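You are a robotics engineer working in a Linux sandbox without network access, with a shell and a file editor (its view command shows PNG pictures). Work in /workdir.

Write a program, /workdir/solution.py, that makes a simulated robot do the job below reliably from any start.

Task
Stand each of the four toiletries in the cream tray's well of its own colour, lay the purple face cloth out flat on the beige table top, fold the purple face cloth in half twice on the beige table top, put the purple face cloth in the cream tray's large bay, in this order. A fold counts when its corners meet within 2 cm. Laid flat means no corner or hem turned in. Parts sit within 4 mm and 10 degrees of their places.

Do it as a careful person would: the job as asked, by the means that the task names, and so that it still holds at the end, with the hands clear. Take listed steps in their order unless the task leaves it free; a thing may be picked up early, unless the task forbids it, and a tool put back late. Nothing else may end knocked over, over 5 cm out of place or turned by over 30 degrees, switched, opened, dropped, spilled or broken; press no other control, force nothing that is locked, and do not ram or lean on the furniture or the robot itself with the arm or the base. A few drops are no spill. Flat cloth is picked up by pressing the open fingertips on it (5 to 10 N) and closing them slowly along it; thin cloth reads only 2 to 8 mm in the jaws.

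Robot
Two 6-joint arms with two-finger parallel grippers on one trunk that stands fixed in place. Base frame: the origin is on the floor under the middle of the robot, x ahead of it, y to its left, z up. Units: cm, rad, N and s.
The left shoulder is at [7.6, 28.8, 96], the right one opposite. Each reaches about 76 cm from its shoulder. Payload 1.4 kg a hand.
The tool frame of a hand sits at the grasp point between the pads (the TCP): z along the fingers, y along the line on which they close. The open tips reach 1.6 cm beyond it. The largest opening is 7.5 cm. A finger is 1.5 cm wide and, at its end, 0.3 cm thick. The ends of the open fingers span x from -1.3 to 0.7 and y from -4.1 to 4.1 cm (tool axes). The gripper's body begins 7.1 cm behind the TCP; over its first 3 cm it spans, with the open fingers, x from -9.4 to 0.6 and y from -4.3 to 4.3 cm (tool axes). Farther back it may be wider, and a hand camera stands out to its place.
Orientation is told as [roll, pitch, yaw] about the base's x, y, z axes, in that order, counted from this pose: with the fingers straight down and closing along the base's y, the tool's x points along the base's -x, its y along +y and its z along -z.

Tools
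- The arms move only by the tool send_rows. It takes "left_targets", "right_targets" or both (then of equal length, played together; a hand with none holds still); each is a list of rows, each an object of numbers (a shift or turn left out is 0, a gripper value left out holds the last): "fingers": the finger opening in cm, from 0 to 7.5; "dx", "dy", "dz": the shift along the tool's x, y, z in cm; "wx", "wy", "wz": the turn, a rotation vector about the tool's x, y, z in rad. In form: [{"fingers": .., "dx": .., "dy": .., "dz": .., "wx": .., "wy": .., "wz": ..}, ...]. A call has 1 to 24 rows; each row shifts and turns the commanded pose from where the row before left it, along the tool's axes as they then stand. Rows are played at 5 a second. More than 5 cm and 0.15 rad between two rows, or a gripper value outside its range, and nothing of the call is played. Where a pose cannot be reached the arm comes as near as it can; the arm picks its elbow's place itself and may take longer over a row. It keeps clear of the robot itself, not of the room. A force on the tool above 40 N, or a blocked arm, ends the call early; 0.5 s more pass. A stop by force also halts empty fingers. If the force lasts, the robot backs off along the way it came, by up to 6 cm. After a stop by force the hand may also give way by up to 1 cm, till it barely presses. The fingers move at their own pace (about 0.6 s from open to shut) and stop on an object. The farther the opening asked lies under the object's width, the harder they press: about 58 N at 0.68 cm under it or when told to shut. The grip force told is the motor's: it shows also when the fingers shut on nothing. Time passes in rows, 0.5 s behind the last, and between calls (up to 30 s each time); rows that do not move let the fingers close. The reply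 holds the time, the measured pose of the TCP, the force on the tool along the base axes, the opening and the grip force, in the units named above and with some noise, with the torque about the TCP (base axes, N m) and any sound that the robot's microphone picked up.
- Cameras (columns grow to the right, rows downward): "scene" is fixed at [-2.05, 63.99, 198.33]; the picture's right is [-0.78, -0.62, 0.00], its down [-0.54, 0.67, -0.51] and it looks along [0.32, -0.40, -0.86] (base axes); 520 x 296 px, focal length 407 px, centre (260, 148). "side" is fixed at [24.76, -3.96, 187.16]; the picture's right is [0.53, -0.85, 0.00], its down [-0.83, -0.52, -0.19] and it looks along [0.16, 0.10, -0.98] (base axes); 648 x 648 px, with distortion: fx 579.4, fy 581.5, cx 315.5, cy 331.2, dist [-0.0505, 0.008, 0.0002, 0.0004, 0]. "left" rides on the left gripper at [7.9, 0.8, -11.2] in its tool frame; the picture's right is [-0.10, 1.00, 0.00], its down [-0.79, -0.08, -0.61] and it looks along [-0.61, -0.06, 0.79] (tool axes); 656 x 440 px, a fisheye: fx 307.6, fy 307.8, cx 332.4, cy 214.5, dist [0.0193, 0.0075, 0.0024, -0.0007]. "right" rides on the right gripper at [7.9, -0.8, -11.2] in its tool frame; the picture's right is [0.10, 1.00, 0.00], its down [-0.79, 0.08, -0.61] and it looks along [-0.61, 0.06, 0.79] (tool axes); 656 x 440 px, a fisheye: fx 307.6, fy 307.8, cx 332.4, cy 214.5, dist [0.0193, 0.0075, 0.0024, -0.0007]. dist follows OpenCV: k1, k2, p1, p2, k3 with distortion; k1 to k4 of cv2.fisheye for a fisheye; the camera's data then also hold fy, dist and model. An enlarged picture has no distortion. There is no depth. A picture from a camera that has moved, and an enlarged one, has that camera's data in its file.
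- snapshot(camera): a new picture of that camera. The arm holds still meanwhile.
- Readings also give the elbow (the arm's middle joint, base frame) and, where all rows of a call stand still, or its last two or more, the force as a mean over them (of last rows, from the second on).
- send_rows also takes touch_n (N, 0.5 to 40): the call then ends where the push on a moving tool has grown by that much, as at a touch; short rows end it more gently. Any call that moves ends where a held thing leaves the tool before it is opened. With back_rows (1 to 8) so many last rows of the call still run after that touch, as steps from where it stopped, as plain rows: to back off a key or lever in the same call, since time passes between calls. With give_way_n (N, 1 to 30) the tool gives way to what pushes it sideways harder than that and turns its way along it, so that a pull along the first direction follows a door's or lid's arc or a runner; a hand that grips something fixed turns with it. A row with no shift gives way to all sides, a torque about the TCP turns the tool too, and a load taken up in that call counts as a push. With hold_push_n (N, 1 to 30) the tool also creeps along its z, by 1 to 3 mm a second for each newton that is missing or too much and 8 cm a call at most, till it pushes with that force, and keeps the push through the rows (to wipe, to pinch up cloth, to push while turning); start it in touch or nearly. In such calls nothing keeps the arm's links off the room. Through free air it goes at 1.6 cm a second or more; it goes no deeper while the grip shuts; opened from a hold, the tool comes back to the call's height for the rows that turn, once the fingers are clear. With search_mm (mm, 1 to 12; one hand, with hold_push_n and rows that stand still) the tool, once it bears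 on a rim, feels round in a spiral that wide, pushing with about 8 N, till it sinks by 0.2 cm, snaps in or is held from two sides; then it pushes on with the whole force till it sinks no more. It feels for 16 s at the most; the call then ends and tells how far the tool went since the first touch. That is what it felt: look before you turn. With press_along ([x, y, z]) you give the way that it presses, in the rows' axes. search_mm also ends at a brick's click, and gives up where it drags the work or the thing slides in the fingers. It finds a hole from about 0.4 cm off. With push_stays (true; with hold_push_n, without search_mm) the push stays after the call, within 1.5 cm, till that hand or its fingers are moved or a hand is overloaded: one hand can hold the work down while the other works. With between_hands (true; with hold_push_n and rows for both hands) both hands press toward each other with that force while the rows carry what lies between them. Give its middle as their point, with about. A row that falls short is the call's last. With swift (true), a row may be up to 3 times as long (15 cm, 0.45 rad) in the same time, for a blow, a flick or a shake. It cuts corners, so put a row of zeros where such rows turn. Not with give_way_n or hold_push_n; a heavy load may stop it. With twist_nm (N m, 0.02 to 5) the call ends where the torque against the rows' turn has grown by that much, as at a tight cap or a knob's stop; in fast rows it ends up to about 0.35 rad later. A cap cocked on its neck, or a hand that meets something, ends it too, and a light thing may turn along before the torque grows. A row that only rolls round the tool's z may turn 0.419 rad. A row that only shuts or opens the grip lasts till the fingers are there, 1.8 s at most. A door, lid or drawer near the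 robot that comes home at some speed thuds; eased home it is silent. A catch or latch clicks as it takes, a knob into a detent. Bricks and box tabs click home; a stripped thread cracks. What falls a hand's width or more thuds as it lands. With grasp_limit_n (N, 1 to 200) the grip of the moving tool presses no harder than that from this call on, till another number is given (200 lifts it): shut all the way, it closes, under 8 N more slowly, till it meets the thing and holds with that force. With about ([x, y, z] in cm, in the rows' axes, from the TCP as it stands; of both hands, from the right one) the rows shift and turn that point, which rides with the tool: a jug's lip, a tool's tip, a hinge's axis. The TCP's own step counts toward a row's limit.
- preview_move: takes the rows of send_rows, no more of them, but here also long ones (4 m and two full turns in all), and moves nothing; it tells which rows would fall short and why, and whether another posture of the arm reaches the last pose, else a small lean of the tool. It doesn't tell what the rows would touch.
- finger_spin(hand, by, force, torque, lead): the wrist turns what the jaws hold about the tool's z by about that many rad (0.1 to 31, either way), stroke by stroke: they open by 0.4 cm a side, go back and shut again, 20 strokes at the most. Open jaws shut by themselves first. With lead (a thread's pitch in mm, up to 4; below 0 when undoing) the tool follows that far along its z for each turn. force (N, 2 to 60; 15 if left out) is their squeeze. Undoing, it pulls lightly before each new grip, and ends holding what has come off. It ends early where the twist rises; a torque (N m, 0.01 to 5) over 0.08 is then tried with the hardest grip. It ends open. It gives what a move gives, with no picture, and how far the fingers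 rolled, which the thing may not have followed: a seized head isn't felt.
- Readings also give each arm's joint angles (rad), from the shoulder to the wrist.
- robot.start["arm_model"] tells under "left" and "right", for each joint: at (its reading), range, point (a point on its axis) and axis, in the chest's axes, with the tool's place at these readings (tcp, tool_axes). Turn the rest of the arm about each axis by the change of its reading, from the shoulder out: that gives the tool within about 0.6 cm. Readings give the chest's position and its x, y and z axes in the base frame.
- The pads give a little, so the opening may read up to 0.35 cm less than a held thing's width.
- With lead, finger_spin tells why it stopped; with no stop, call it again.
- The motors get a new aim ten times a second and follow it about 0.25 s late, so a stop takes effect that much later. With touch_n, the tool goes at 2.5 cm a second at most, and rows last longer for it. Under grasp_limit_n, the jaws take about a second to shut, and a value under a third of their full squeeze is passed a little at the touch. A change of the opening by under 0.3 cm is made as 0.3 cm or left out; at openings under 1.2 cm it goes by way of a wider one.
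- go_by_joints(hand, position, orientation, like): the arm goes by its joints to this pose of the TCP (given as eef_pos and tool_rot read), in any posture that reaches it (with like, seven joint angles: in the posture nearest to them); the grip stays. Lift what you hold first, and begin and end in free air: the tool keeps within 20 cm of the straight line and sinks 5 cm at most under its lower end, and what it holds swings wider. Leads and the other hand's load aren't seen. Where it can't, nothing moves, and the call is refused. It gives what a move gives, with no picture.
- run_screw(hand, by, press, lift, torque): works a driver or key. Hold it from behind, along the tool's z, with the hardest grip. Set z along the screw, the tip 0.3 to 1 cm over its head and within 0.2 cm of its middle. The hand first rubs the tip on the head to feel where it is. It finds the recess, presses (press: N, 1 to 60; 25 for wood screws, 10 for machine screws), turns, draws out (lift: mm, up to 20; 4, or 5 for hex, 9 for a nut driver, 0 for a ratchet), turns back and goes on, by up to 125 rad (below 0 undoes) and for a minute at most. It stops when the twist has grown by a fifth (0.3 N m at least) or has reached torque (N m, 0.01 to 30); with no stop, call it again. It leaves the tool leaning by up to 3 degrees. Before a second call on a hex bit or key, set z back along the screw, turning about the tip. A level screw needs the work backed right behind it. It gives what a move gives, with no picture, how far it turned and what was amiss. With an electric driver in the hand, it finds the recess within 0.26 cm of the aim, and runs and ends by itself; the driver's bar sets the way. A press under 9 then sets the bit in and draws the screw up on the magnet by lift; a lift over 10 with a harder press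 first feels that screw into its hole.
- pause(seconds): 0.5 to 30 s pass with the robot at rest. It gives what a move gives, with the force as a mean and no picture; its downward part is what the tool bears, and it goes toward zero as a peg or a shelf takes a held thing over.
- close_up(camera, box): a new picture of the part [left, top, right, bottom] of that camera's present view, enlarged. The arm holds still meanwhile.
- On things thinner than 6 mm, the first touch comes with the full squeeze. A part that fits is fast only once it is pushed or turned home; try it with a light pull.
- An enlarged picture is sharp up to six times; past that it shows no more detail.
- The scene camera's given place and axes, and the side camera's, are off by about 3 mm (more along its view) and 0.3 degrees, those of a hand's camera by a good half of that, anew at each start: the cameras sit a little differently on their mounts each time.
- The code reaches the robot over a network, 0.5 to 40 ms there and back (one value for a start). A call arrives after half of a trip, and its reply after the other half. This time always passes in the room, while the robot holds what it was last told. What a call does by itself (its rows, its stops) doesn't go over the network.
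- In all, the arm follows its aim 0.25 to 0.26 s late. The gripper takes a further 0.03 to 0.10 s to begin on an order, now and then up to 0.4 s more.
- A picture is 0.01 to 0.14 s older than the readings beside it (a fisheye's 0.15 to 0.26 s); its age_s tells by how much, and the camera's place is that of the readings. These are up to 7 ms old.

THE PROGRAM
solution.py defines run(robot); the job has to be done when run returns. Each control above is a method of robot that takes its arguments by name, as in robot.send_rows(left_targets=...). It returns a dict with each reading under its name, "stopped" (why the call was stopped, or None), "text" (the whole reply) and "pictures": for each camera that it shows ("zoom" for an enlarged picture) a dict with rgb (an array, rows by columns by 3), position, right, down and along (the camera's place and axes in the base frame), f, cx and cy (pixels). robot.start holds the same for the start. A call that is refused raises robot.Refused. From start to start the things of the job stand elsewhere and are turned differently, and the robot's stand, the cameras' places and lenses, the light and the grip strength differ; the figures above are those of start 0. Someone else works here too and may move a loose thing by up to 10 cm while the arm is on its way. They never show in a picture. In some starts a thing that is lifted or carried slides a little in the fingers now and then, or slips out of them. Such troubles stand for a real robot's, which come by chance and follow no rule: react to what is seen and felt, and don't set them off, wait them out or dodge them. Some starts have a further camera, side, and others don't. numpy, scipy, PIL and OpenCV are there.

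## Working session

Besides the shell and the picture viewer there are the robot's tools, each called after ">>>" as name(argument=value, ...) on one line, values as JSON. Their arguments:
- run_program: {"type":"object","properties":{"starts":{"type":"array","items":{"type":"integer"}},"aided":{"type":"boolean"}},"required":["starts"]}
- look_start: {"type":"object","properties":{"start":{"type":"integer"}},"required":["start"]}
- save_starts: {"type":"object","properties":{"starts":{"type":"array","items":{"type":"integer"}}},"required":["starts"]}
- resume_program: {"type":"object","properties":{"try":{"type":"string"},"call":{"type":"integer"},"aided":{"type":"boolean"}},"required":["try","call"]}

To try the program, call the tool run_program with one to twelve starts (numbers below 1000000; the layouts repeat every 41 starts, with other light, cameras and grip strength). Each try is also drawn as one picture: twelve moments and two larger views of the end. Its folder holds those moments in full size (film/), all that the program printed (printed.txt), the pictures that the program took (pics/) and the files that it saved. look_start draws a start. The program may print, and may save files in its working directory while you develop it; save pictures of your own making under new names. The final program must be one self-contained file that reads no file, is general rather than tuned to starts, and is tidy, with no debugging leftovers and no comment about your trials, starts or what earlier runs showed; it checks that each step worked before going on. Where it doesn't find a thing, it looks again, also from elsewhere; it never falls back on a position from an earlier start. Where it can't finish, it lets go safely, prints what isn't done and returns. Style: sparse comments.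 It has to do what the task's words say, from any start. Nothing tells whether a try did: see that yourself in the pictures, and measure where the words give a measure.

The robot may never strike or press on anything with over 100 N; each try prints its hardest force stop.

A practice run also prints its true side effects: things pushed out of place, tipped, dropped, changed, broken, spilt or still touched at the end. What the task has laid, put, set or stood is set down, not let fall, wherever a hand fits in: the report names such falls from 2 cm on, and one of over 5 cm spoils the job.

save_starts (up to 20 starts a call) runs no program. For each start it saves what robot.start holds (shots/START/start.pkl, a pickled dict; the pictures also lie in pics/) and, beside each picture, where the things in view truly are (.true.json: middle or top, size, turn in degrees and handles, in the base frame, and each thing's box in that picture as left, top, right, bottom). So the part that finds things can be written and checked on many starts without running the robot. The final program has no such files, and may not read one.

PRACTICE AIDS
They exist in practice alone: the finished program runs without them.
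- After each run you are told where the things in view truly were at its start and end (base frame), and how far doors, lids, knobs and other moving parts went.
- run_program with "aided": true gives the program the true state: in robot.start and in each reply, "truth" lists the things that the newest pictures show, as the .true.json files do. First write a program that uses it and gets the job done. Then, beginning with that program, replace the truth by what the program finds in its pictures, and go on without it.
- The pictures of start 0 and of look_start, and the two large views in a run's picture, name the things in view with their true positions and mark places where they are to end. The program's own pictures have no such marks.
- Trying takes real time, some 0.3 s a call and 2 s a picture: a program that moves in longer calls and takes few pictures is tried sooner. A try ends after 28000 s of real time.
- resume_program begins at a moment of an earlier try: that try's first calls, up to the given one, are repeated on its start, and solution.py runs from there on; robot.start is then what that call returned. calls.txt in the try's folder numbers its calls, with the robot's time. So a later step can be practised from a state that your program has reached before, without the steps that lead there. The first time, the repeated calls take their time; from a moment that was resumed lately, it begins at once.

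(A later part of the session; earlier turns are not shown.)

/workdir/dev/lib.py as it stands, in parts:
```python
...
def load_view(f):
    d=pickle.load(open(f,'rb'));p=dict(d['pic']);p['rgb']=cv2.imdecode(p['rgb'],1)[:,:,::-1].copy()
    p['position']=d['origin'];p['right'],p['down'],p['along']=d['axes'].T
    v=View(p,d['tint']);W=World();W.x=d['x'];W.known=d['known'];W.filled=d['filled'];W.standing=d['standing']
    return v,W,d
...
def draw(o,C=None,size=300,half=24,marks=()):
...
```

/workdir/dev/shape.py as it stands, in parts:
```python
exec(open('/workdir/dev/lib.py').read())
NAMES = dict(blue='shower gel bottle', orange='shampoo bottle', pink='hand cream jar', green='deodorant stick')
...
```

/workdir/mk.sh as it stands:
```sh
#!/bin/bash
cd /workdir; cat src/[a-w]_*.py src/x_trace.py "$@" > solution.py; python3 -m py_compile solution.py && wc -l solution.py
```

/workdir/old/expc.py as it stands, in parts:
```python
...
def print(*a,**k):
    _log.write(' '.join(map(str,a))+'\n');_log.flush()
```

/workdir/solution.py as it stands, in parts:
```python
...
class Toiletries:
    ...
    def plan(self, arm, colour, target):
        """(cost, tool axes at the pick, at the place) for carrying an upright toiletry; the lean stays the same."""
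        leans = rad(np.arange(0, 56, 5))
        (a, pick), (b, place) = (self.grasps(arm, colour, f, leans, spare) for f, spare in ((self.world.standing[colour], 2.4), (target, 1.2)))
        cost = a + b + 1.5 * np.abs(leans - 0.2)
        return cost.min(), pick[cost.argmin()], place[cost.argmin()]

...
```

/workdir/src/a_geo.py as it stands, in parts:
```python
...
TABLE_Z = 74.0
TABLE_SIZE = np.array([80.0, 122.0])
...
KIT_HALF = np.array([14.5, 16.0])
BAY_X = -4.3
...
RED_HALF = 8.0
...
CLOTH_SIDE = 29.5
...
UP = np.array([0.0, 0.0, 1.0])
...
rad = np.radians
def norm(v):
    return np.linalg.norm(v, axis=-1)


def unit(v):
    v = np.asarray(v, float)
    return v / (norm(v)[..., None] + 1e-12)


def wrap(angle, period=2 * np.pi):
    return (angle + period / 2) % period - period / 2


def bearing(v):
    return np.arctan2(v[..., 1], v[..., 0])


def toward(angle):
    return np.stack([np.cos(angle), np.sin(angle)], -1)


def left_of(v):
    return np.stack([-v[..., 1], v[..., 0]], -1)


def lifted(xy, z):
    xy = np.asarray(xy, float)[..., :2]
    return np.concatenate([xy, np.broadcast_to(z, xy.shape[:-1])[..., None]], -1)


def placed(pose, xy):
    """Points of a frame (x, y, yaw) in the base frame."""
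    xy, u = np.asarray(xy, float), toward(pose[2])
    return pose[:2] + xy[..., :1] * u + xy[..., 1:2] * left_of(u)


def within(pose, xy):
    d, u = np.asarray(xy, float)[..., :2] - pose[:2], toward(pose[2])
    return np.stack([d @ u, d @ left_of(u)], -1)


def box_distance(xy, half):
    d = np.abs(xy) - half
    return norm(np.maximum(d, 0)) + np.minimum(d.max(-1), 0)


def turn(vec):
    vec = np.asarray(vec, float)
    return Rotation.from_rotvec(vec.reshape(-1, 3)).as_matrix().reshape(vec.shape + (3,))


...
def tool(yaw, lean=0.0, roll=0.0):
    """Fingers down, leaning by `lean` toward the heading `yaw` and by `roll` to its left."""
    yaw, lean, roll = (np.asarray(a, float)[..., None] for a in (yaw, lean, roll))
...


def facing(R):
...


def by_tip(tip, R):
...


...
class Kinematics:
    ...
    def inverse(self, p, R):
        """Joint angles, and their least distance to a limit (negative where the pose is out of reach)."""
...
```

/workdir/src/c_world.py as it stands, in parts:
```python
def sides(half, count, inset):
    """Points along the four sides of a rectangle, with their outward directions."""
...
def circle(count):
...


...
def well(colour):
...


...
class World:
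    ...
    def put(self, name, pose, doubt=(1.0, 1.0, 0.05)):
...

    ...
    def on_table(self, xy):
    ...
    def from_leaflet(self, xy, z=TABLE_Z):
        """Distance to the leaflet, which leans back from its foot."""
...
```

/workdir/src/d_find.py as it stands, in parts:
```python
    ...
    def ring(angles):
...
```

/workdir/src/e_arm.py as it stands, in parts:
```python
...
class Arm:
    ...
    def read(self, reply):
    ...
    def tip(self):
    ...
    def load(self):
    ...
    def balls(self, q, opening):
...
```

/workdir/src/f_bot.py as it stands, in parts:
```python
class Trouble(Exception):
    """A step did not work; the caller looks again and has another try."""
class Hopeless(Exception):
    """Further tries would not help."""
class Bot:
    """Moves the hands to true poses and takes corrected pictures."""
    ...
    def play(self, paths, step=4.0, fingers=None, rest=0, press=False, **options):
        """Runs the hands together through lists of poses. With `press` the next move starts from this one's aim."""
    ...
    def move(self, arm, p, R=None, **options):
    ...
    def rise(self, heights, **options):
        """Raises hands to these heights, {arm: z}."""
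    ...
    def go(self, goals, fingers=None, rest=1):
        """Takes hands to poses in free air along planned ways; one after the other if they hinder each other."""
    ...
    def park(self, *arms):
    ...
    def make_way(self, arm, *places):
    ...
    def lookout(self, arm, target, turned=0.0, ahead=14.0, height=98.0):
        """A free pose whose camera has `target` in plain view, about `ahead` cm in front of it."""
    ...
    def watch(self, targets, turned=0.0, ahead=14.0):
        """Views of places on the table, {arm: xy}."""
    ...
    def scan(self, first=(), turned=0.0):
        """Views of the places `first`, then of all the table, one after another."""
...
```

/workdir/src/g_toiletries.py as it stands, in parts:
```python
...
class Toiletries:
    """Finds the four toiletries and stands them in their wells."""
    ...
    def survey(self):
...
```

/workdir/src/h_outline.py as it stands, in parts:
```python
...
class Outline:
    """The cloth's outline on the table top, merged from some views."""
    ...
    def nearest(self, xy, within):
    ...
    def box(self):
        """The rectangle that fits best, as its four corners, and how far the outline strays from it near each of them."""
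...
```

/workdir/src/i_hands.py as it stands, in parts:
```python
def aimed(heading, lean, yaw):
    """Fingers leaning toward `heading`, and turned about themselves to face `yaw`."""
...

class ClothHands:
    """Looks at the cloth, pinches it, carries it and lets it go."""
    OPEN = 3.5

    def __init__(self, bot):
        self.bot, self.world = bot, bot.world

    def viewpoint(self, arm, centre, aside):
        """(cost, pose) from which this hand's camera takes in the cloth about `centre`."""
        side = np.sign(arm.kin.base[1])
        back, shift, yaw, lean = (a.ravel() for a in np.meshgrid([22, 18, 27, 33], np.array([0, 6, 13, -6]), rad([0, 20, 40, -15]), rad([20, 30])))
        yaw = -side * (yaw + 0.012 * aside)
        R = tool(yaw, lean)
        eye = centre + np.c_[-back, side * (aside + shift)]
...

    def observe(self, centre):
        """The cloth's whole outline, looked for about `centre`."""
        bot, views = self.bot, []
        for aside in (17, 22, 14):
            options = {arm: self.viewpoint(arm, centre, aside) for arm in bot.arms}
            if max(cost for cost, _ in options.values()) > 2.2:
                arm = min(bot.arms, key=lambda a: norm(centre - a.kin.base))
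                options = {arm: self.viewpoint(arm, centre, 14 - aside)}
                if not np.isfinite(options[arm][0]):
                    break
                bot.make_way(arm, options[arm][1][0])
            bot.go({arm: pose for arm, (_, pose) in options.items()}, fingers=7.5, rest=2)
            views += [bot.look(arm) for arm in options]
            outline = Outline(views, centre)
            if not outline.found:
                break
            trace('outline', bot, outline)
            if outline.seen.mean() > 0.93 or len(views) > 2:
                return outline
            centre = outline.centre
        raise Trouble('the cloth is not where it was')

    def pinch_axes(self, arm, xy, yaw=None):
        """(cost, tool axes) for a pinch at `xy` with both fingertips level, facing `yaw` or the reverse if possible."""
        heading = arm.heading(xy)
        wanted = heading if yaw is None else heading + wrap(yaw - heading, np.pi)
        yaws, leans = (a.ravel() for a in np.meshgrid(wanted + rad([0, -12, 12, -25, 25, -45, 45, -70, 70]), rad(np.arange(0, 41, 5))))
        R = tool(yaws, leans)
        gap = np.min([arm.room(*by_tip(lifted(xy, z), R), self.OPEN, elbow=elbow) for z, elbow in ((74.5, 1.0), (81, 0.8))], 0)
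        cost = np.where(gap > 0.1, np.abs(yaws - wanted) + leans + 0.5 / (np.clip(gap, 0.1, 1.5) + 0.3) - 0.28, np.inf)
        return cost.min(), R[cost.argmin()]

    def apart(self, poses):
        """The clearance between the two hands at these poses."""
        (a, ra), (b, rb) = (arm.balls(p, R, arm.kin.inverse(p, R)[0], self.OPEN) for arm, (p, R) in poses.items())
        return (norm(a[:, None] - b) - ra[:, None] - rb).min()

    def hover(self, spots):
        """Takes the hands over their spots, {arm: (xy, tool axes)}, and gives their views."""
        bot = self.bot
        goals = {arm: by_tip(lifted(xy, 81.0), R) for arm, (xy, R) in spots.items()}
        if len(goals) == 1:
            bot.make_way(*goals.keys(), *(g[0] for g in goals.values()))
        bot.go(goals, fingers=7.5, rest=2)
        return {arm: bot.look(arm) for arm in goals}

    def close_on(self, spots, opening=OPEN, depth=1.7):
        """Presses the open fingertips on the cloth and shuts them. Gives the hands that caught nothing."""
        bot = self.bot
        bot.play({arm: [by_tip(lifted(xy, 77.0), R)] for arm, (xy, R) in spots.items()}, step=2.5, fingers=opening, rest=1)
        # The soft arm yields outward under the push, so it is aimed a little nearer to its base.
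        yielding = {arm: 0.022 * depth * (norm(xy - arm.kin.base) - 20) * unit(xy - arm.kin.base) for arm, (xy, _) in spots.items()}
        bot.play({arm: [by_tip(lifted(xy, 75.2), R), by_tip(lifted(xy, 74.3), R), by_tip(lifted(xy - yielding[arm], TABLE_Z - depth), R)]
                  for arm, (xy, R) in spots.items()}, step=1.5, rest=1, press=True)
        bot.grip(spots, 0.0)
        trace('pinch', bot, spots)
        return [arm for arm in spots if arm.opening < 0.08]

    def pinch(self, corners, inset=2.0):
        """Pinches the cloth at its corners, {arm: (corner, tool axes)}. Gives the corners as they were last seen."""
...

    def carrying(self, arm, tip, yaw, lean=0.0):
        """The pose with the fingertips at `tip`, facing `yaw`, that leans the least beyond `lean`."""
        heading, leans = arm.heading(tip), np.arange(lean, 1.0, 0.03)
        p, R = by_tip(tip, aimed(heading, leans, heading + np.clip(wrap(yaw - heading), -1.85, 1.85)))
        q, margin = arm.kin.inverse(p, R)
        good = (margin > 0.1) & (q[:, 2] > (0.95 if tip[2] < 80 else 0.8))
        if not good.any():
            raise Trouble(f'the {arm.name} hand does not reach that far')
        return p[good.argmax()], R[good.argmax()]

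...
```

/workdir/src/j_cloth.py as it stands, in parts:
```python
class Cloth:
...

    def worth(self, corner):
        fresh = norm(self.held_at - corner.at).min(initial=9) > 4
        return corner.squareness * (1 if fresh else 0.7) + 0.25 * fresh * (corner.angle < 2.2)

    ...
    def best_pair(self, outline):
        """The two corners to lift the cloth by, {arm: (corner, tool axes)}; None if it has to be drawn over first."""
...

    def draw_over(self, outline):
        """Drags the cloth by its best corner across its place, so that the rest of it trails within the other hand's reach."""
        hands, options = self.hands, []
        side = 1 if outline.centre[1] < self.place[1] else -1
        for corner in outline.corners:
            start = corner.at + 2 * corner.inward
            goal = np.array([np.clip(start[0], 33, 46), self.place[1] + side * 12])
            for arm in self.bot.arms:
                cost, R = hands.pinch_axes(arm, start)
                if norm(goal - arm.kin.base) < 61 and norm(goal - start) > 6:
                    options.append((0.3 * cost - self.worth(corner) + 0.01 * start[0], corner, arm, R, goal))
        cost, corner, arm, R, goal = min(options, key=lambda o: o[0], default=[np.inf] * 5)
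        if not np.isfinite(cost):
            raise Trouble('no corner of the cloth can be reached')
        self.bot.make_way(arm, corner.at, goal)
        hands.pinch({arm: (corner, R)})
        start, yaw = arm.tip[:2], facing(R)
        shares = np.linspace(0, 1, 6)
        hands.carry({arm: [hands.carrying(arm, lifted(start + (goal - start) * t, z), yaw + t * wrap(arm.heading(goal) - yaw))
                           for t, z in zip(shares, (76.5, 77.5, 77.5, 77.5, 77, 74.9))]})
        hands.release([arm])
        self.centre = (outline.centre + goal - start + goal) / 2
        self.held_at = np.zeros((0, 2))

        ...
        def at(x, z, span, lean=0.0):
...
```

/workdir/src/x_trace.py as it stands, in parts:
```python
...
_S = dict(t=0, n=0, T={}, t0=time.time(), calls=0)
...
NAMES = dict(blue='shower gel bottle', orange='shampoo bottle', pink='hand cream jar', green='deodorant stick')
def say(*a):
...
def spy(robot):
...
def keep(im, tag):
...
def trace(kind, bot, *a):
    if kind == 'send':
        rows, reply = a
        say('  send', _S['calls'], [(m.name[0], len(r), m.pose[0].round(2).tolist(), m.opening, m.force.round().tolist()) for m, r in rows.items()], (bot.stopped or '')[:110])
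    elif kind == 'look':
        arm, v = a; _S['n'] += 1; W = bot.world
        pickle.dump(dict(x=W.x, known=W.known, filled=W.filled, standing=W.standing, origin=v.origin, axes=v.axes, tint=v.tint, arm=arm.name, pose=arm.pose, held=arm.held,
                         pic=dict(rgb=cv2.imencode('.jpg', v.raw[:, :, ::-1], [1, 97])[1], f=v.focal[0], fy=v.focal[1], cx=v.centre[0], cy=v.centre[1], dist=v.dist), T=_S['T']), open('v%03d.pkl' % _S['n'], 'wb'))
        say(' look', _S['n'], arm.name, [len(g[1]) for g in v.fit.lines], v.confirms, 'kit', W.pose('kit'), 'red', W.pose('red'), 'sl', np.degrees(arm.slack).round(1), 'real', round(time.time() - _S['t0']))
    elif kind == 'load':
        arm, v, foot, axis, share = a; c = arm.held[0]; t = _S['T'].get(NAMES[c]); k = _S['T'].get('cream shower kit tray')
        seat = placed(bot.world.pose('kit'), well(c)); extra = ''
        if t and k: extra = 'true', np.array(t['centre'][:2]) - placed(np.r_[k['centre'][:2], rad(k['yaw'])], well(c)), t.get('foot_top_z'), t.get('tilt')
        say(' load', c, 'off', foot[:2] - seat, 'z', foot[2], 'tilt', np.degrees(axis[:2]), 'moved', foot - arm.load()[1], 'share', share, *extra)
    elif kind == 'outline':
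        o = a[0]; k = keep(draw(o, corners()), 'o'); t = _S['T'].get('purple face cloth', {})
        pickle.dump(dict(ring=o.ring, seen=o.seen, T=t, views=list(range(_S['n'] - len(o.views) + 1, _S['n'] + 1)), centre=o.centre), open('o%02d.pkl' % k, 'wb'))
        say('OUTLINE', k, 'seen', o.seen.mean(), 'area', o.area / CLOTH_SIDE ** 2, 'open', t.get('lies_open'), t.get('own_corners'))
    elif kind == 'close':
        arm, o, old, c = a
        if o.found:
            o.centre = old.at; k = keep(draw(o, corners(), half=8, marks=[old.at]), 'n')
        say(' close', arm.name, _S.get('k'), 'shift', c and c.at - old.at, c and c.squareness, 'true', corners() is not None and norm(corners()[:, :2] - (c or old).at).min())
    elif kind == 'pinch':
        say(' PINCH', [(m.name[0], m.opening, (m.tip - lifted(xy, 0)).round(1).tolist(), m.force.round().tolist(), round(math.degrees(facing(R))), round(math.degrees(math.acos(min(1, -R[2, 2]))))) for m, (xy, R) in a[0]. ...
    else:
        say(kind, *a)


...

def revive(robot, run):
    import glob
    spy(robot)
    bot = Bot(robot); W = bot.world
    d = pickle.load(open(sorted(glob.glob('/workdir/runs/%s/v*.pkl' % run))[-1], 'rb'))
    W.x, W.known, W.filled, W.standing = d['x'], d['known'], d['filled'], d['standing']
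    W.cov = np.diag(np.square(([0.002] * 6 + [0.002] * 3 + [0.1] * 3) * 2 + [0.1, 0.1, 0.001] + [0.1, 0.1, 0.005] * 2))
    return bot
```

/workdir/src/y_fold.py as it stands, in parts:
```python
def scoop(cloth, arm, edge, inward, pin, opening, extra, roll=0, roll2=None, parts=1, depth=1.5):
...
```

```bash
cd /workdir && python3 - <<'EOF'
p='src/i_hands.py';s=open(p).read()
a=s.index('    def observe(self');b=s.index('    def pinch_axes(')
s=s[:a]+'''    def observe(self, centre, z):
        """The cloth's whole outline at the height z, looked for about `centre`; None if it is not there."""
        bot, views, target = self.bot, [], centre
        for aside in (17, 22, 13):
            options = {arm: self.viewpoint(arm, target, aside) for arm in bot.arms}
            if max(cost for cost, _ in options.values()) > 2.2:
                arm = min(bot.arms, key=lambda a: norm(target - a.kin.base))
                options = {arm: self.viewpoint(arm, target, 14 - aside)}
                if not np.isfinite(options[arm][0]):
                    options[arm] = 0, bot.lookout(arm, target, ahead=aside)
                bot.make_way(arm, options[arm][1][0])
            bot.go({arm: pose for arm, (_, pose) in options.items()}, fingers=7.5, rest=2)
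            views += [bot.look(arm) for arm in options]
            outline = Outline(views, centre, z=z)
            if not outline.found:
                return None
            trace('outline', bot, outline)
            if outline.seen.mean() > 0.93:
                break
            centre = outline.centre
            target = (centre + outline.ring[~outline.seen].mean(0)) / 2
        return outline

'''+s[b:]
s=s.replace('''    def apart(self, poses):''','''    def edge_axes(self, arm, spots, opening, roll=0.0, ignore=()):
        """(cost, level tool axes at the first spot) for each of the two ways to close across an edge
        that passes through the spots, [(xy, inward), ...]."""
        turns, leans = np.meshgrid([np.pi / 2, -np.pi / 2], rad(np.arange(0, 41, 5)))
        gap, low = 9.0, 74.5 + opening / 2 * math.sin(roll)
        for xy, inward in spots:
            R = rolled(tool(bearing(inward) + turns, leans), inward, roll)
            for z, elbow in ((low, 1.0), (81, 0.8)):
                gap = np.minimum(gap, arm.room(*by_tip(lifted(xy, z), R), opening, ignore, elbow))
        yaws = bearing(spots[0][1]) + turns
        cost = np.where(gap > 0.1, leans + 0.25 * np.abs(wrap(yaws - arm.heading(spots[0][0]))) + 0.5 / (np.clip(gap, 0.1, 1.5) + 0.3), np.inf)
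        return [(cost[k, j], tool(yaws[k, j], leans[k, j])) for j, k in enumerate(cost.argmin(0)) if np.isfinite(cost[k, j])]

    def apart(self, poses):''')
s=s.replace("arm.balls(p, R, arm.kin.inverse(p, R)[0], self.OPEN)","arm.balls(arm.kin.inverse(p, R)[0], self.OPEN)")
s=s.replace('''class ClothHands:''','''def rolled(R, inward, roll):
    """Tool axes tipped so that the fingers point `inward` by this angle."""
    return turn(-roll * lifted(left_of(inward), 0)) @ R


def yielding(arm, xy, depth):
    """How far the soft arm slides outward when it is aimed `depth` under the table top."""
    return 0.022 * depth * (norm(xy - arm.kin.base) - 20) * unit(xy - arm.kin.base)


class ClothHands:''')
s=s.replace('''    def hover(self, spots):
        """Takes the hands over their spots, {arm: (xy, tool axes)}, and gives their views."""
        bot = self.bot
        goals = {arm: by_tip(lifted(xy, 81.0), R) for arm, (xy, R) in spots.items()}
        if len(goals) == 1:
            bot.make_way(*goals.keys(), *(g[0] for g in goals.values()))
        bot.go(goals, fingers=7.5, rest=2)
''','''    def hover(self, spots, opening=7.5):
        """Takes the hands over their spots, {arm: (xy, tool axes)}, and gives their views."""
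        bot = self.bot
        goals = {arm: by_tip(lifted(xy, 81.0), R) for arm, (xy, R) in spots.items()}
        if len(goals) == 1:
            bot.make_way(*goals.keys(), *(g[0] for g in goals.values()))
        if any(arm.room(*pose, opening) < 0.5 for arm, pose in goals.items()):
            opening = self.OPEN
        bot.go(goals, fingers=opening, rest=2)
''')
s=s.replace('''        # The soft arm yields outward under the push, so it is aimed a little nearer to its base.
        yielding = {arm: 0.022 * depth * (norm(xy - arm.kin.base) - 20) * unit(xy - arm.kin.base) for arm, (xy, _) in spots.items()}
''','').replace("xy - yielding[arm], TABLE_Z","xy - yielding(arm, xy, depth), TABLE_Z")
a=s.index('    def carrying(')
s=s[:a]+'''    def scoop(self, arm, edge, inward, R, layers):
        """Takes hold of all layers at a hem: one finger pins them while the other comes in along the table top."""
        bot, depth = self.bot, 1.5
        pin, opening, rolls, least = self.SCOOPS[layers]
        view = self.hover({arm: (edge + (pin - opening / 2) * inward, rolled(R, inward, rolls[0]))})[arm]
        shift = hem_shift(view, edge, inward)
        if shift is None:
            raise Trouble('the cloth has shifted')
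        xy = edge + (shift + pin - opening / 2) * inward

        def pose(xy, z, share):
            roll = rolls[0] + share * (rolls[1] - rolls[0])
            return by_tip(lifted(xy, z + max(opening * (1 - share), 1) / 2 * math.sin(roll)), rolled(R, inward, roll))

        bot.play({arm: [pose(xy, 78.2, 0)]}, step=2.5, fingers=opening, rest=1)
        aim = xy - yielding(arm, xy, depth)
        bot.play({arm: [pose(xy, 75.4, 0), pose(xy, 74.4, 0), pose(aim, TABLE_Z - depth, 0)]}, step=1.5, rest=1, press=True)
        for share, rest in ((0.5, 1), (1.0, 2)):
            way = [pose(aim + inward * share * opening / 2, TABLE_Z - depth, share)]
            bot.play({arm: way}, step=2.5, fingers=opening * (1 - share), rest=rest, press=True)
        trace('scoop', bot, arm, shift, R)
        if arm.opening < least:
            raise Trouble('the fingers did not get all layers')

    def reaching(self, arm, tip, yaw):
        """The pose with the fingertips at `tip`, facing `yaw`, that leans the least; None if there is none."""
        heading, leans = arm.heading(tip), np.arange(0, 1.0, 0.03)
        p, R = by_tip(tip, aimed(heading, leans, heading + np.clip(wrap(yaw - heading), -1.85, 1.85)))
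        q, margin = arm.kin.inverse(p, R)
        good = (margin > 0.16) & (q[:, 2] > (0.95 if tip[2] < 80 else 0.8))
        return (p[good.argmax()], R[good.argmax()]) if good.any() else None

    def carrying(self, arm, tip, yaw):
        pose = self.reaching(arm, np.asarray(tip, float), yaw)
        if pose is None:
            raise Trouble(f'the {arm.name} hand does not reach that far')
        return pose

    def carry(self, ways, step=2.5, rest=0):
        """Moves hands that hold cloth through their poses, {arm: [pose, ...]}."""
        for _ in range(4):
            if self.bot.play(ways, step=step, rest=rest, press=True) or any(arm.opening < 0.08 for arm in ways):
                break
            if self.bot.forced:
                raise Trouble(f'stopped with the cloth: {self.bot.stopped}')
            done = min(np.argmin([norm(p - arm.pose[0]) for p, _ in way]) for arm, way in ways.items())
            ways = {arm: way[min(done + ('short' in self.bot.stopped), len(way) - 1):] for arm, way in ways.items()}
        if any(arm.opening < 0.08 for arm in ways):
            raise Trouble('the cloth has left the fingers')

    def release(self, arms):
        self.bot.grip(arms, self.OPEN)
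        self.bot.rise({arm: arm.pose[0][2] + 7 for arm in arms}, step=2.5)

    def slip_out(self, arm, way, opening):
        """Lets go of a scooped hem, drawing the lower finger from under it."""
        self.bot.move(arm, arm.pose[0] + lifted(way, 0), fingers=opening, rest=2)
        self.bot.rise({arm: arm.pose[0][2] + 7}, step=2.5)

    def let_go(self):
        """Lays down whatever a failed step has left in the fingers."""
        arms = [arm for arm in self.bot.arms if arm.opening < 2.0]
        holding = [arm for arm in arms if arm.opening >= 0.08 and arm.tip[2] > 79]
        ways = {}
        for arm in holding:
            for z in (76.0, 80.0, 88.0):
                pose = self.reaching(arm, lifted([max(arm.tip[0] - 0.4 * (arm.tip[2] - z), 31), arm.tip[1]], z), facing(arm.pose[1]))
                if pose and arm.room(*pose, self.OPEN) > 0.3:
                    ways[arm] = [pose]
                    break
        if ways:
            self.bot.play(ways, step=2.5)
        if arms:
            self.release(arms)
'''
s=s.replace('''    OPEN = 3.5
''','''    OPEN = 3.5
    # layers: how far in they are pinned, the opening, the hand's roll before and after, the least reading of a full hold
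    SCOOPS = {2: (3.0, 5.0, rad([8, 14]), 0.5), 4: (4.5, 7.0, rad([11, 18]), 0.8)}
''')
open(p,'w').write(s)

p='src/h_outline.py';s=open(p).read()
s+='''

def hem_shift(view, edge, inward):
    """How far inward of `edge` a close view shows the cloth's outline; None if it shows none there."""
    close = Outline([view], edge, 12)
    if not close.found:
        return None
    local = within(np.r_[edge, bearing(inward)], close.ring[close.seen])
    local = local[(np.abs(local[:, 0]) < 3.5) & (np.abs(local[:, 1]) < 4.5)]
    return np.median(local[:, 0]) if len(local) > 8 else None
'''
open(p,'w').write(s)

p='src/j_cloth.py';s=open(p).read()
a=s.index('    def worth(self');b=s.index('    def draw_over(')
mid=s[a:b].replace('''        return corner.squareness * (1 if fresh else 0.7) + 0.25 * fresh * (corner.angle < 2.2)''','''        own = norm(self.own_corners - corner.at).min(initial=9) < 5
        return corner.squareness * (1 if fresh else 0.7) + 0.25 * fresh * (corner.angle < 2.2) + 0.6 * own''')
open(p,'w').write('''

def best_place(bot, red):
    """(room, middle) of the best place for the flat cloth, with the red tray at the pose `red`."""
    world, half = bot.world, CLOTH_SIDE / 2
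    middles = np.stack(np.mgrid[42.5:52:1.0, -20:22:0.5], -1).reshape(-1, 2)
    edge = middles[:, None] + sides([half, half], 13, 0)[0]
    gaps = [world.on_table(edge) - 0.5, world.from_leaflet(edge) - 0.5, box_distance(within(world.pose('kit'), edge), KIT_HALF)]
    if red is not None:
        gaps.append(box_distance(within(red, edge), RED_HALF))
    room = np.min(gaps, (0, 2))
    reach = np.max([norm(middles + [half - 1.3, np.sign(arm.kin.base[1]) * (half - 1.3)] - arm.kin.base) for arm in bot.arms], 0)
    score = np.minimum(room, 3.5) + 0.1 * np.minimum(room, 7) - 0.05 * reach - np.maximum(reach - 58, 0) - 0.1 * np.abs(middles[:, 0] - 44.5)
    return room[score.argmax()], middles[score.argmax()]


class Flattener:
    """Works the cloth toward lying flat at its place, one move at a time."""

    def __init__(self, hands):
        self.hands, self.bot = hands, hands.bot
        self.held_at = self.own_corners = np.zeros((0, 2))

'''+mid+'''    def draw_over(self, outline, place, high):
        """Drags the cloth by its best corner across its place, so that the rest of it trails within the other hand's reach."""
        hands, options = self.hands, []
        side = 1 if outline.centre[1] < place[1] else -1
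        for corner in outline.corners:
            start = corner.at + 2 * corner.inward
            goal = np.array([np.clip(start[0], 33, 46), place[1] + side * 12])
            for arm in self.bot.arms:
                cost, R = hands.pinch_axes(arm, start)
                if norm(goal - arm.kin.base) < 61 and (high or norm(goal - start) > 6):
                    options.append((0.3 * cost - self.worth(corner) + 0.01 * start[0], corner, arm, R, goal))
        cost, corner, arm, R, goal = min(options, key=lambda o: o[0], default=[np.inf] * 5)
        if not np.isfinite(cost):
            raise Trouble('no corner of the cloth can be reached')
        self.bot.make_way(arm, corner.at, goal, place - [0, side * 12])
        hands.pinch({arm: (corner, R)})
        start, yaw = arm.tip[:2], facing(R)
        stops = [(start + (goal - start) * t, z) for t, z in zip(np.linspace(0, 1, 6), (76.5, 77.5, 77.5, 77.5, 77, 74.9))]
        if high:
            back = np.array([goal[0], place[1] - side * 8])
            stops = [(start, 80), (start, 96), ((start + back) / 2, 105)]
            stops += [(back + (goal - back) * t, z) for t, z in ((0, 107), (0.3, 94), (0.6, 83), (0.9, 77), (1, 74.9))]
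        hands.carry({arm: [hands.carrying(arm, lifted(xy, z), yaw + t * wrap(arm.heading(goal) - yaw))
                           for (xy, z), t in zip(stops, np.linspace(0, 1, len(stops)))]}, step=3.0)
        hands.release([arm])
        self.held_at, self.own_corners = np.zeros((0, 2)), goal[None] if high else np.zeros((0, 2))
        return (place + goal) / 2 if high else (outline.centre + goal - start + goal) / 2

    def spread(self, pair, place):
        """Lifts the cloth with both hands, draws it taut and lays it down with the side up that was up."""
        bot, hands, arms = self.bot, self.hands, self.bot.arms
        corners = hands.pinch(pair)
        line = bot.left.tip[:2] - bot.right.tip[:2]
        away = sum(corner.inward for corner in corners.values()) @ left_of(unit(line)) > 0.3
        span, end = norm(line), place[0] + (1 if away else -1) * (CLOTH_SIDE / 2 - 1.2)
        top = max(end - 28, 31) if away else min(end + 30, 6 + math.sqrt(56 ** 2 - (17 + abs(place[1])) ** 2))
        yaws = {arm: np.clip(facing(arm.pose[1]) + np.pi / 2 - bearing(line), -0.6, 0.6) for arm in arms}

        def through(*stops):
            return {arm: [hands.carrying(arm, [x, place[1] + np.sign(arm.kin.base[1]) * apart / 2, z], yaws[arm]) for x, z, apart in stops]
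                    for arm in arms}

        middle = np.clip((bot.left.tip[0] + bot.right.tip[0]) / 2, 36, 55)
        ways = through((middle, 90, span - 1), ((middle + top) / 2, 100, span - 1), (top, 108, span - 1))
        hands.carry({arm: [hands.carrying(arm, arm.tip + 4 * UP, facing(arm.pose[1]))] + way for arm, way in ways.items()}, 3.0, 1)
        for span in np.arange(min(span + 1, 42), 43, 2.0):
            hands.carry(through((top, 108, span)), rest=1)
            taut = norm(bot.left.tip - bot.right.tip)
            trace('stretch', bot, span, taut, away)
            if span - taut > 1.3:
                break
        stops = ((-0.03, 106), (0.33, 90), (0.7, 79.5), (0.96, 76), (1, 74.9))
        hands.carry(through(*((top + t * (end - top), z, taut + 0.2) for t, z in stops)), rest=1)
        self.held_at, self.own_corners = np.array([arm.tip[:2] for arm in arms]), np.zeros((0, 2))
        hands.release(arms)
        return place

    def advance(self, outline, place, stacked):
        """Makes the next move, and tells where the cloth should lie after it."""
        pair = None if stacked else self.best_pair(outline)
        return self.spread(pair, place) if pair else self.draw_over(outline, place, stacked)
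''')
EOF
cat > src/k_fold.py <<'EOF'


def near_and_far(corners):
    """A rectangle's corners as [[near left, near right], [far left, far right]]."""
    pairs = corners[np.argsort(corners[:, 0])].reshape(2, 2, 2)
    return np.array([pair[np.argsort(-pair[:, 1])] for pair in pairs])


class Folder:
    """Folds the flat cloth toward the robot, then sideways, and carries it to the bay."""
    BIAS = 0.0

    def __init__(self, hands):
        self.hands, self.bot, self.world = hands, hands.bot, hands.world

    def arc(self, starts, ends, stops, rest=1):
        """Carries pinched cloth, {arm: (xy, yaw)}, along an arch given as (share of the way, height)."""
        self.hands.carry({arm: [self.hands.carrying(arm, lifted(xy + t * (ends[arm] - xy), z), yaw) for t, z in stops]
                          for arm, (xy, yaw) in starts.items()}, rest=rest)

    def first_fold_grips(self, outline):
        """The far corners with a hand each, {arm: (corner, tool axes)}; None if the cloth lies unhandily."""
        near, far = near_and_far(outline.box()[0])
        ahead, grips = unit((far - near).sum(0)), {}
        for arm, start, end, side in zip(self.bot.arms, far, near, (1, -1)):
            corner = outline.nearest(start, 2.0)
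            if corner is None or abs(bearing(ahead)) > 0.4:
                return None
            cost, R = self.hands.pinch_axes(arm, corner.at + 1.6 * corner.inward, bearing(ahead) - side * np.pi / 4)
            last = self.hands.reaching(arm, lifted(end + 2.5 * ahead - 1.3 * side * left_of(ahead), 76), facing(R))
            if not np.isfinite(cost) or last is None or arm.room(*last, self.hands.OPEN) < 0.1:
                return None
            grips[arm] = corner, R
        return grips if self.second_fold_plans(np.r_[near, (near + far) / 2]) else None

    def first_fold(self, outline, grips):
        bot, hands = self.bot, self.hands
        near, far = near_and_far(outline.box()[0])
        ahead = unit((far - near).sum(0))
        bias = self.BIAS * self.second_fold_plans(np.r_[near, (near + far) / 2])[0][3]
        hands.pinch(grips, 1.6)
        starts = {arm: (arm.tip[:2], facing(arm.pose[1])) for arm in bot.arms}
        ends = {arm: end + 2.5 * ahead - 1.3 * side * left_of(ahead) + bias for arm, end, side in zip(bot.arms, near, (1, -1))}
        self.arc(starts, ends, ((0.05, 77), (0.2, 81), (0.4, 84.5), (0.55, 85), (0.7, 83)), rest=2)
        for arm, end in zip(bot.arms, near):
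            close = Outline([bot.look(arm)], end, 12)
            corner = close.nearest(end, 3.0) if close.found else None
            trace('under', bot, arm, close, end, corner)
            if corner and corner.squareness > 0.35:
                ends[arm] = ends[arm] + corner.at - end
        self.arc(starts, ends, ((0.85, 79.5), (0.95, 77.3), (1.0, 76)))
        trace('laid', bot, ends)
        hands.release(bot.arms)
        return near

    def second_fold_plans(self, corners):
        """(cost, arm, middle of the hem to lift, way to the other hem, that hem's corners, tool axes), the best first."""
        hands, plans = self.hands, []
        ends = near_and_far(corners).transpose(1, 0, 2)
        pin, opening, rolls, _ = hands.SCOOPS[2]
        for arm, (start, end) in itertools.product(self.bot.arms, (ends, ends[::-1])):
            edge, way = start.mean(0), unit((end - start).sum(0))
            for cost, R in hands.edge_axes(arm, [(edge + (pin - opening / 2) * way, way)], opening, rolls[0]):
                last = hands.reaching(arm, lifted(end.mean(0) - way, 76.8), facing(R))
                if last and math.cos(facing(R)) > 0 and arm.room(*last, 6.0) > 0.2:
                    stowing = self.stow_plans(np.r_[end, ((start + end) / 2)[::-1]], end[0])
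                    if stowing:
                        plans.append((cost + math.acos(min(-last[1][2, 2], 1)) + 0.5 * stowing[0][0], arm, edge, way, end, R))
        return sorted(plans, key=lambda plan: plan[0])

    def second_fold(self, plan):
        bot, hands = self.bot, self.hands
        _, arm, edge, way, end, R = plan
        bot.make_way(arm, edge, end[0])
        hands.scoop(arm, edge, way, R, 2)
        starts, target = {arm: (arm.tip[:2], facing(arm.pose[1]))}, end.mean(0)
        self.arc(starts, {arm: target - 4 * way}, ((0.05, 77.5), (0.2, 82), (0.4, 85), (0.55, 85), (0.7, 83)), rest=2)
        view = bot.look(arm)
        close = Outline([view], end[0], 12)
        corner = close.nearest(end[0], 3.0) if close.found else None
        trace('under', bot, arm, close, end[0], corner)
        if corner and corner.squareness > 0.35:
            target = target + corner.at - end[0]
        self.arc(starts, {arm: target - 4 * way}, ((0.85, 80), (0.95, 77.8), (1, 76.8)))
        trace('laid', bot, {arm: target - 4 * way})
        hands.slip_out(arm, 3 * way, 6.0)
        return end[:1]

    def stow_plans(self, corners, open_corner):
        """(cost, arm, place on a hem, inward, tool axes, where the fingertips end, inward there), the best first."""
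        hands, kit, plans = self.hands, self.world.pose('kit'), []
        pin, opening, rolls, _ = hands.SCOOPS[4]
        k, centre, bay = norm(corners - open_corner).argmin(), corners.mean(0), placed(kit, [BAY_X, 0])
        for arm, j in itertools.product(self.bot.arms, (k - 1, (k + 1) % 4)):
            if norm(bay - arm.kin.base) > 66:
                continue
            along = unit(corners[j] - corners[k])
            edge = corners[k] + 6.5 * along
            inward = left_of(along) * np.sign(left_of(along) @ (centre - edge))
            aside = (centre - edge) @ left_of(inward)
            for cost, R in hands.edge_axes(arm, [(edge + (pin - opening / 2) * inward, inward)], opening, rolls[0]):
                for quarter in range(4):
                    body = toward(kit[2] + quarter * np.pi / 2)
                    yaw, end = facing(R) + bearing(body) - bearing(inward), bay - 2.8 * body - aside * left_of(body)
                    if abs(wrap(yaw - arm.heading(end))) > 1.8:
                        continue
                    poses = [hands.reaching(arm, lifted(end + s * body, z), yaw) for s, z in ((-2.5, 76), (2, 78), (8, 89), (8, 99))]
                    gap = min(arm.room(*pose, wide) if pose else -1 for pose, wide in zip(poses, (6.5, 1, 1, 1)))
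                    if gap > 0.2:
                        slant = math.acos(min(-poses[0][1][2, 2], 1))
                        plans.append((cost + slant + 0.5 / (min(gap, 2) + 0.3) + 0.5 * (quarter % 2 == 0), arm, edge, inward, R, end, body))
        return sorted(plans, key=lambda plan: plan[0])

    def stow(self, plan):
        bot, hands = self.bot, self.hands
        _, arm, edge, inward, R, end, body = plan
        bot.make_way(arm, edge, end)
        hands.scoop(arm, edge, inward, R, 4)
        start, yaw = arm.tip[:2], facing(R)
        hands.carry({arm: [hands.carrying(arm, lifted(start + s * inward, z), yaw) for s, z in ((1, 78), (3, 83), (5, 90), (6, 99))]})
        start, over, kit = start + 6 * inward, end + 8 * body, self.world.pose('kit')
        first, last = wrap(yaw - arm.heading(start)), wrap(yaw + bearing(body) - bearing(inward) - arm.heading(over))
        stops = [(start + t * (over - start), first + t * (last - first)) for t in np.linspace(0, 1, 7)[1:]]
        hands.carry({arm: [hands.carrying(arm, lifted(xy, 99), arm.heading(xy) + turned) for xy, turned in stops]}, 3.0, 2)
        yaw = arm.heading(over) + last
        bot.look(arm)
        moved = self.world.pose('kit')
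        end, turned = placed(moved, within(kit, end)), wrap(moved[2] - kit[2])
        body = toward(bearing(body) + turned)
        hands.carry({arm: [hands.carrying(arm, lifted(end + s * body, z), yaw + turned)
                           for s, z in ((8, 97), (8, 89), (6, 84), (3, 79.5), (1, 77), (0, 76.3))]}, 2.0, 1)
        trace('laid', bot, {arm: end})
        hands.slip_out(arm, -2.5 * body, 6.5)
EOF
cat > src/l_job.py <<'EOF'


class RedTray:
    """Slides the emptied red tray out of the cloth's way, and back."""

    def __init__(self, hands):
        self.hands, self.bot, self.world = hands, hands.bot, hands.world
        self.home = None

    def make_room(self):
        world = self.world
        if 'red' not in world.known or best_place(self.bot, world.pose('red'))[0] > 2.5:
            return
        pose = world.pose('red')
        limit = world.pose('table')[1] - TABLE_SIZE[1] / 2 + 4.8
        goals = [np.array([pose[0], y, pose[2] - wrap(pose[2], np.pi / 2)]) for y in np.linspace(pose[1], min(limit, pose[1]), 8)]
        rooms = [min(best_place(self.bot, goal)[0], 4.0) for goal in goals]
        goal = goals[np.argmax(np.array(rooms) > max(rooms) - 0.2)]
        if max(rooms) > best_place(self.bot, pose)[0] + 0.7:
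            self.home = pose if self.home is None else self.home
            self.slide(goal)

    def put_back(self):
        """True once the tray is seen where it stood."""
        if self.home is None:
            return True
        self.bot.watch({self.bot.right: self.world.pose('red')[:2]})
        pose = self.world.pose('red')
        if norm(pose[:2] - self.home[:2]) < 1.5 and abs(wrap(pose[2] - self.home[2], np.pi / 2)) < 0.15:
            return True
        self.slide(self.home)
        return False

    def slide(self, goal):
        bot, hands, world, arm = self.bot, self.hands, self.world, self.bot.right
        pose, options = world.pose('red'), []
        goal = np.r_[goal[:2], pose[2] + wrap(goal[2] - pose[2], np.pi / 2)]
        for outward in circle(4):
            rim = outward * (RED_HALF - 0.25)
            spots = [(placed(at, rim), at[:2] - placed(at, outward)) for at in (pose, goal)]
            if min(world.on_table(xy) for xy, _ in spots) > 3:
                options += [(cost + 0.5 * spots[0][1][1], rim, R) for cost, R in hands.edge_axes(arm, spots, 3.0, ignore=['red'])]
        if not options:
            raise Trouble('the red tray cannot be gripped')
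        _, rim, R = min(options, key=lambda option: option[0])
        view = hands.hover({arm: (placed(pose, rim), R)})[arm]
        seen = world.pose('red')
        if norm(seen[:2] - pose[:2]) > 2 or abs(seen[2] - pose[2]) > 0.2:
            raise Trouble('the red tray has moved')
        xy = placed(seen, rim)
        bot.play({arm: [by_tip(lifted(xy, z), R) for z in (77.5, 75.5, 74.5)]}, step=2.0, fingers=3.0, rest=1)
        bot.grip([arm], 0.0)
        trace('rim', bot, arm.opening, arm.tip, xy, view.confirms)
        if not 0.1 < arm.opening < 1.2:
            raise Trouble('the fingers missed the red tray')
        grip, z = within(seen, arm.tip), arm.tip[2] + 0.15
        way = [by_tip(lifted(placed(at, grip), z), turn((at[2] - seen[2]) * UP) @ R) for at in np.linspace(seen, goal, 4)[1:]]
        bot.play({arm: way}, step=1.5, rest=2)
        world.put('red', goal)
        hands.release([arm])
        bot.look(arm)


class Cloth:
    """Takes the cloth from flat over the two folds into the bay, and starts over where a look shows a step has failed."""

    def __init__(self, bot, centre):
        self.bot, self.world, self.hands = bot, bot.world, ClothHands(bot)
        self.flattener, self.folder, self.tray = Flattener(self.hands), Folder(self.hands), RedTray(self.hands)
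        self.centre = centre
        self.folds, self.open_corners, self.cleared = 0, np.zeros((0, 2)), 0

    def look(self):
        z = TABLE_Z + 0.3
        outline = None if self.centre is None else self.hands.observe(self.centre, z)
        views = self.bot.scan()
        while outline is None:
            view = next(views, None)
            if view is None:
                raise Hopeless('the cloth is not found')
            glimpse = Outline([view], view.origin, 60)
            if glimpse.found:
                outline = self.hands.observe(glimpse.centre, z)
        self.centre = outline.centre
        return outline

    @staticmethod
    def folds_shown(outline):
        """How often the cloth is folded in half, if its outline is a clean rectangle of such a size; else None."""
        corners, gaps = outline.box()
        lengths = np.sort(norm(corners - np.roll(corners, 1, 0)))
        whole, half = np.abs(lengths - CLOTH_SIDE) < 1.5, np.abs(lengths - CLOTH_SIDE / 2 - 0.5) < 1.6
        trace('shape', None, lengths, gaps, outline.area / CLOTH_SIDE ** 2)
        if whole.all() and gaps.max() < 0.9 and outline.area > 0.95 * CLOTH_SIDE ** 2:
            return 0
        if half[:2].all() and whole[2:].all() and gaps.max() < 1.6:
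            return 1
        return 2 if half.all() and gaps.max() < 1.8 else None

    def in_bay(self, outline):
        local = within(self.world.pose('kit'), outline.centre) - [BAY_X, 0]
        return abs(local[0]) < 5 and abs(local[1]) < 10

    def step(self):
        """Does the next thing; True once the cloth lies folded in the bay."""
        self.hands.let_go()
        if self.cleared < 3:
            self.cleared += 1
            self.tray.make_room()
            self.cleared = 3
        outline = self.look()
        shown, corners = self.folds_shown(outline), outline.box()[0]
        if self.folds == 2 and self.in_bay(outline):
            return True
        if shown == 0:
            grips = self.folder.first_fold_grips(outline)
            if grips:
                self.folds = 1
                self.open_corners = self.folder.first_fold(outline, grips)
                self.centre = (outline.centre + self.open_corners.mean(0)) / 2
                return False
        if shown == 1 and self.folds:
            plans = self.folder.second_fold_plans(corners)
            if plans:
                self.folds = 2
                self.open_corners = self.folder.second_fold(plans[0])
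                self.centre = (outline.centre + plans[0][4].mean(0)) / 2
                return False
        if shown == 2 and self.folds == 2:
            plans = self.folder.stow_plans(corners, self.open_corners[0])
            if plans:
                self.folder.stow(plans[0])
                self.centre = placed(self.world.pose('kit'), [BAY_X, 0])
                return False
        stacked = self.folds == 2 and outline.area < 0.42 * CLOTH_SIDE ** 2
        if self.folds:
            self.flattener.own_corners, self.folds = self.open_corners, 0
        place = best_place(self.bot, self.world.pose('red') if 'red' in self.world.known else None)[1]
        self.centre = self.flattener.advance(outline, place, stacked)
        return False


def persist(step, tries):
    """Repeats a step till it reports its work done."""
    for _ in range(tries):
        try:
            if step():
                return True
        except (Trouble, ValueError, IndexError, np.linalg.LinAlgError) as trouble:
            trace('trouble', None, trouble)
        except Hopeless as reason:
            print(reason)
            break
    return False
EOF
cat > src/y_full.py <<'EOF'


def run(robot):
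    spy(robot)
    bot = Bot(robot)
    try:
        job = Toiletries(bot)
        persist(lambda: job.survey() or True, 2)
        say('found', job.world.loose, job.world.leaflet)
        if persist(job.step, 20):
            say('BOTTLES', _S['calls'], truth_bottles())
            cloth = Cloth(bot, np.median(job.cloth, 0) if len(job.cloth) else None)
            print('cloth', persist(cloth.step, 12), 'tray', persist(cloth.tray.put_back, 4))
        bot.park(*bot.arms)
    except Exception:
        print(traceback.format_exc()[-600:])
    print('filled', len(bot.world.filled), _S['t'], _S['calls'], round(time.time() - _S['t0']))
EOF
python3 - <<'EOF'
p='/workdir/src/x_trace.py';s=open(p).read()
s=s.replace("standing=W.standing","loose=W.loose, leaflet=W.leaflet, cov=W.cov, slack=arm.slack, calls=_S['calls']")
s=s.replace("'share', share, *extra)","'share', share, *extra)")
s=s.replace('''    else:
        say(kind, *a)''','''    elif kind == 'under':
        arm, o, end, c = a
        if o.found:
            o.centre = end; keep(draw(o, corners(), half=8, marks=[end]), 'u')
        say(' under', arm.name, _S.get('k'), 'shift', c and c.at - end, c and c.squareness, 'true', cs())
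    elif kind == 'laid':
        say(' laid', [(m.name[0], (m.tip - lifted(xy, 0)).round(1).tolist()) for m, xy in a[0].items()], cs())
    elif kind == 'scoop':
        arm, shift, R = a
        say(' SCOOP', arm.name, arm.opening, 'shift', shift, 'facing', round(math.degrees(facing(R))), 'lean', round(math.degrees(math.acos(min(1, -R[2, 2])))), arm.force.round(), cs())
    elif kind == 'trouble':
        say('TROUBLE', _S['calls'], str(a[0])[:150], '' if isinstance(a[0], Trouble) else traceback.format_exc()[-900:])
    else:
        say(kind, _S['calls'], *a)


def cs():
    c = corners()
    return None if c is None else c.round(1).tolist()


def truth_bottles():
    k = _S['T'].get('cream shower kit tray')
    return k and {c: ((np.array(_S['T'][n]['centre'][:2]) - placed(np.r_[k['centre'][:2], rad(k['yaw'])], well(c))).round(1).tolist(), _S['T'][n]['foot_top_z'][0]) for c, n in NAMES.items()}''')
s=s.replace('''t.get('lies_open'), t.get('own_corners'))''','''t.get('lies_open'), t.get('own_corners'), 'call', _S['calls'])''')
a=s.index('def revive')
s=s[:a]+'''def revive(robot, run, call=10 ** 9):
    import glob
    spy(robot)
    bot = Bot(robot); W = bot.world
    ds = [pickle.load(open(f, 'rb')) for f in sorted(glob.glob('/workdir/runs/%s/v*.pkl' % run))]
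    d = [d for d in ds if d.get('calls', 0) <= call][-1]
    W.x, W.known, W.filled, W.loose, W.leaflet = d['x'], d['known'], d['filled'], d.get('loose', {}), d.get('leaflet')
    W.cov = d.get('cov', np.diag(np.square(([0.002] * 6 + [0.002] * 3 + [0.1] * 3) * 2 + [0.1, 0.1, 0.001] + [0.1, 0.1, 0.005] * 2)))
    for arm in bot.arms:
        arm.tint = [e['tint'] for e in ds if e['arm'] == arm.name][0]
    return bot
'''
open(p,'w').write(s)
p='/workdir/dev/lib.py';s=open(p).read()
s=s.replace("W.standing=d['standing']","W.loose=d.get('loose') or {c:(f,UP) for c,f in d.get('standing',{}).items() if c not in d['filled']};W.leaflet=d.get('leaflet')")
open(p,'w').write(s)
EOF
./mk.sh src/y_full.py
```

```text
2289 solution.py
```

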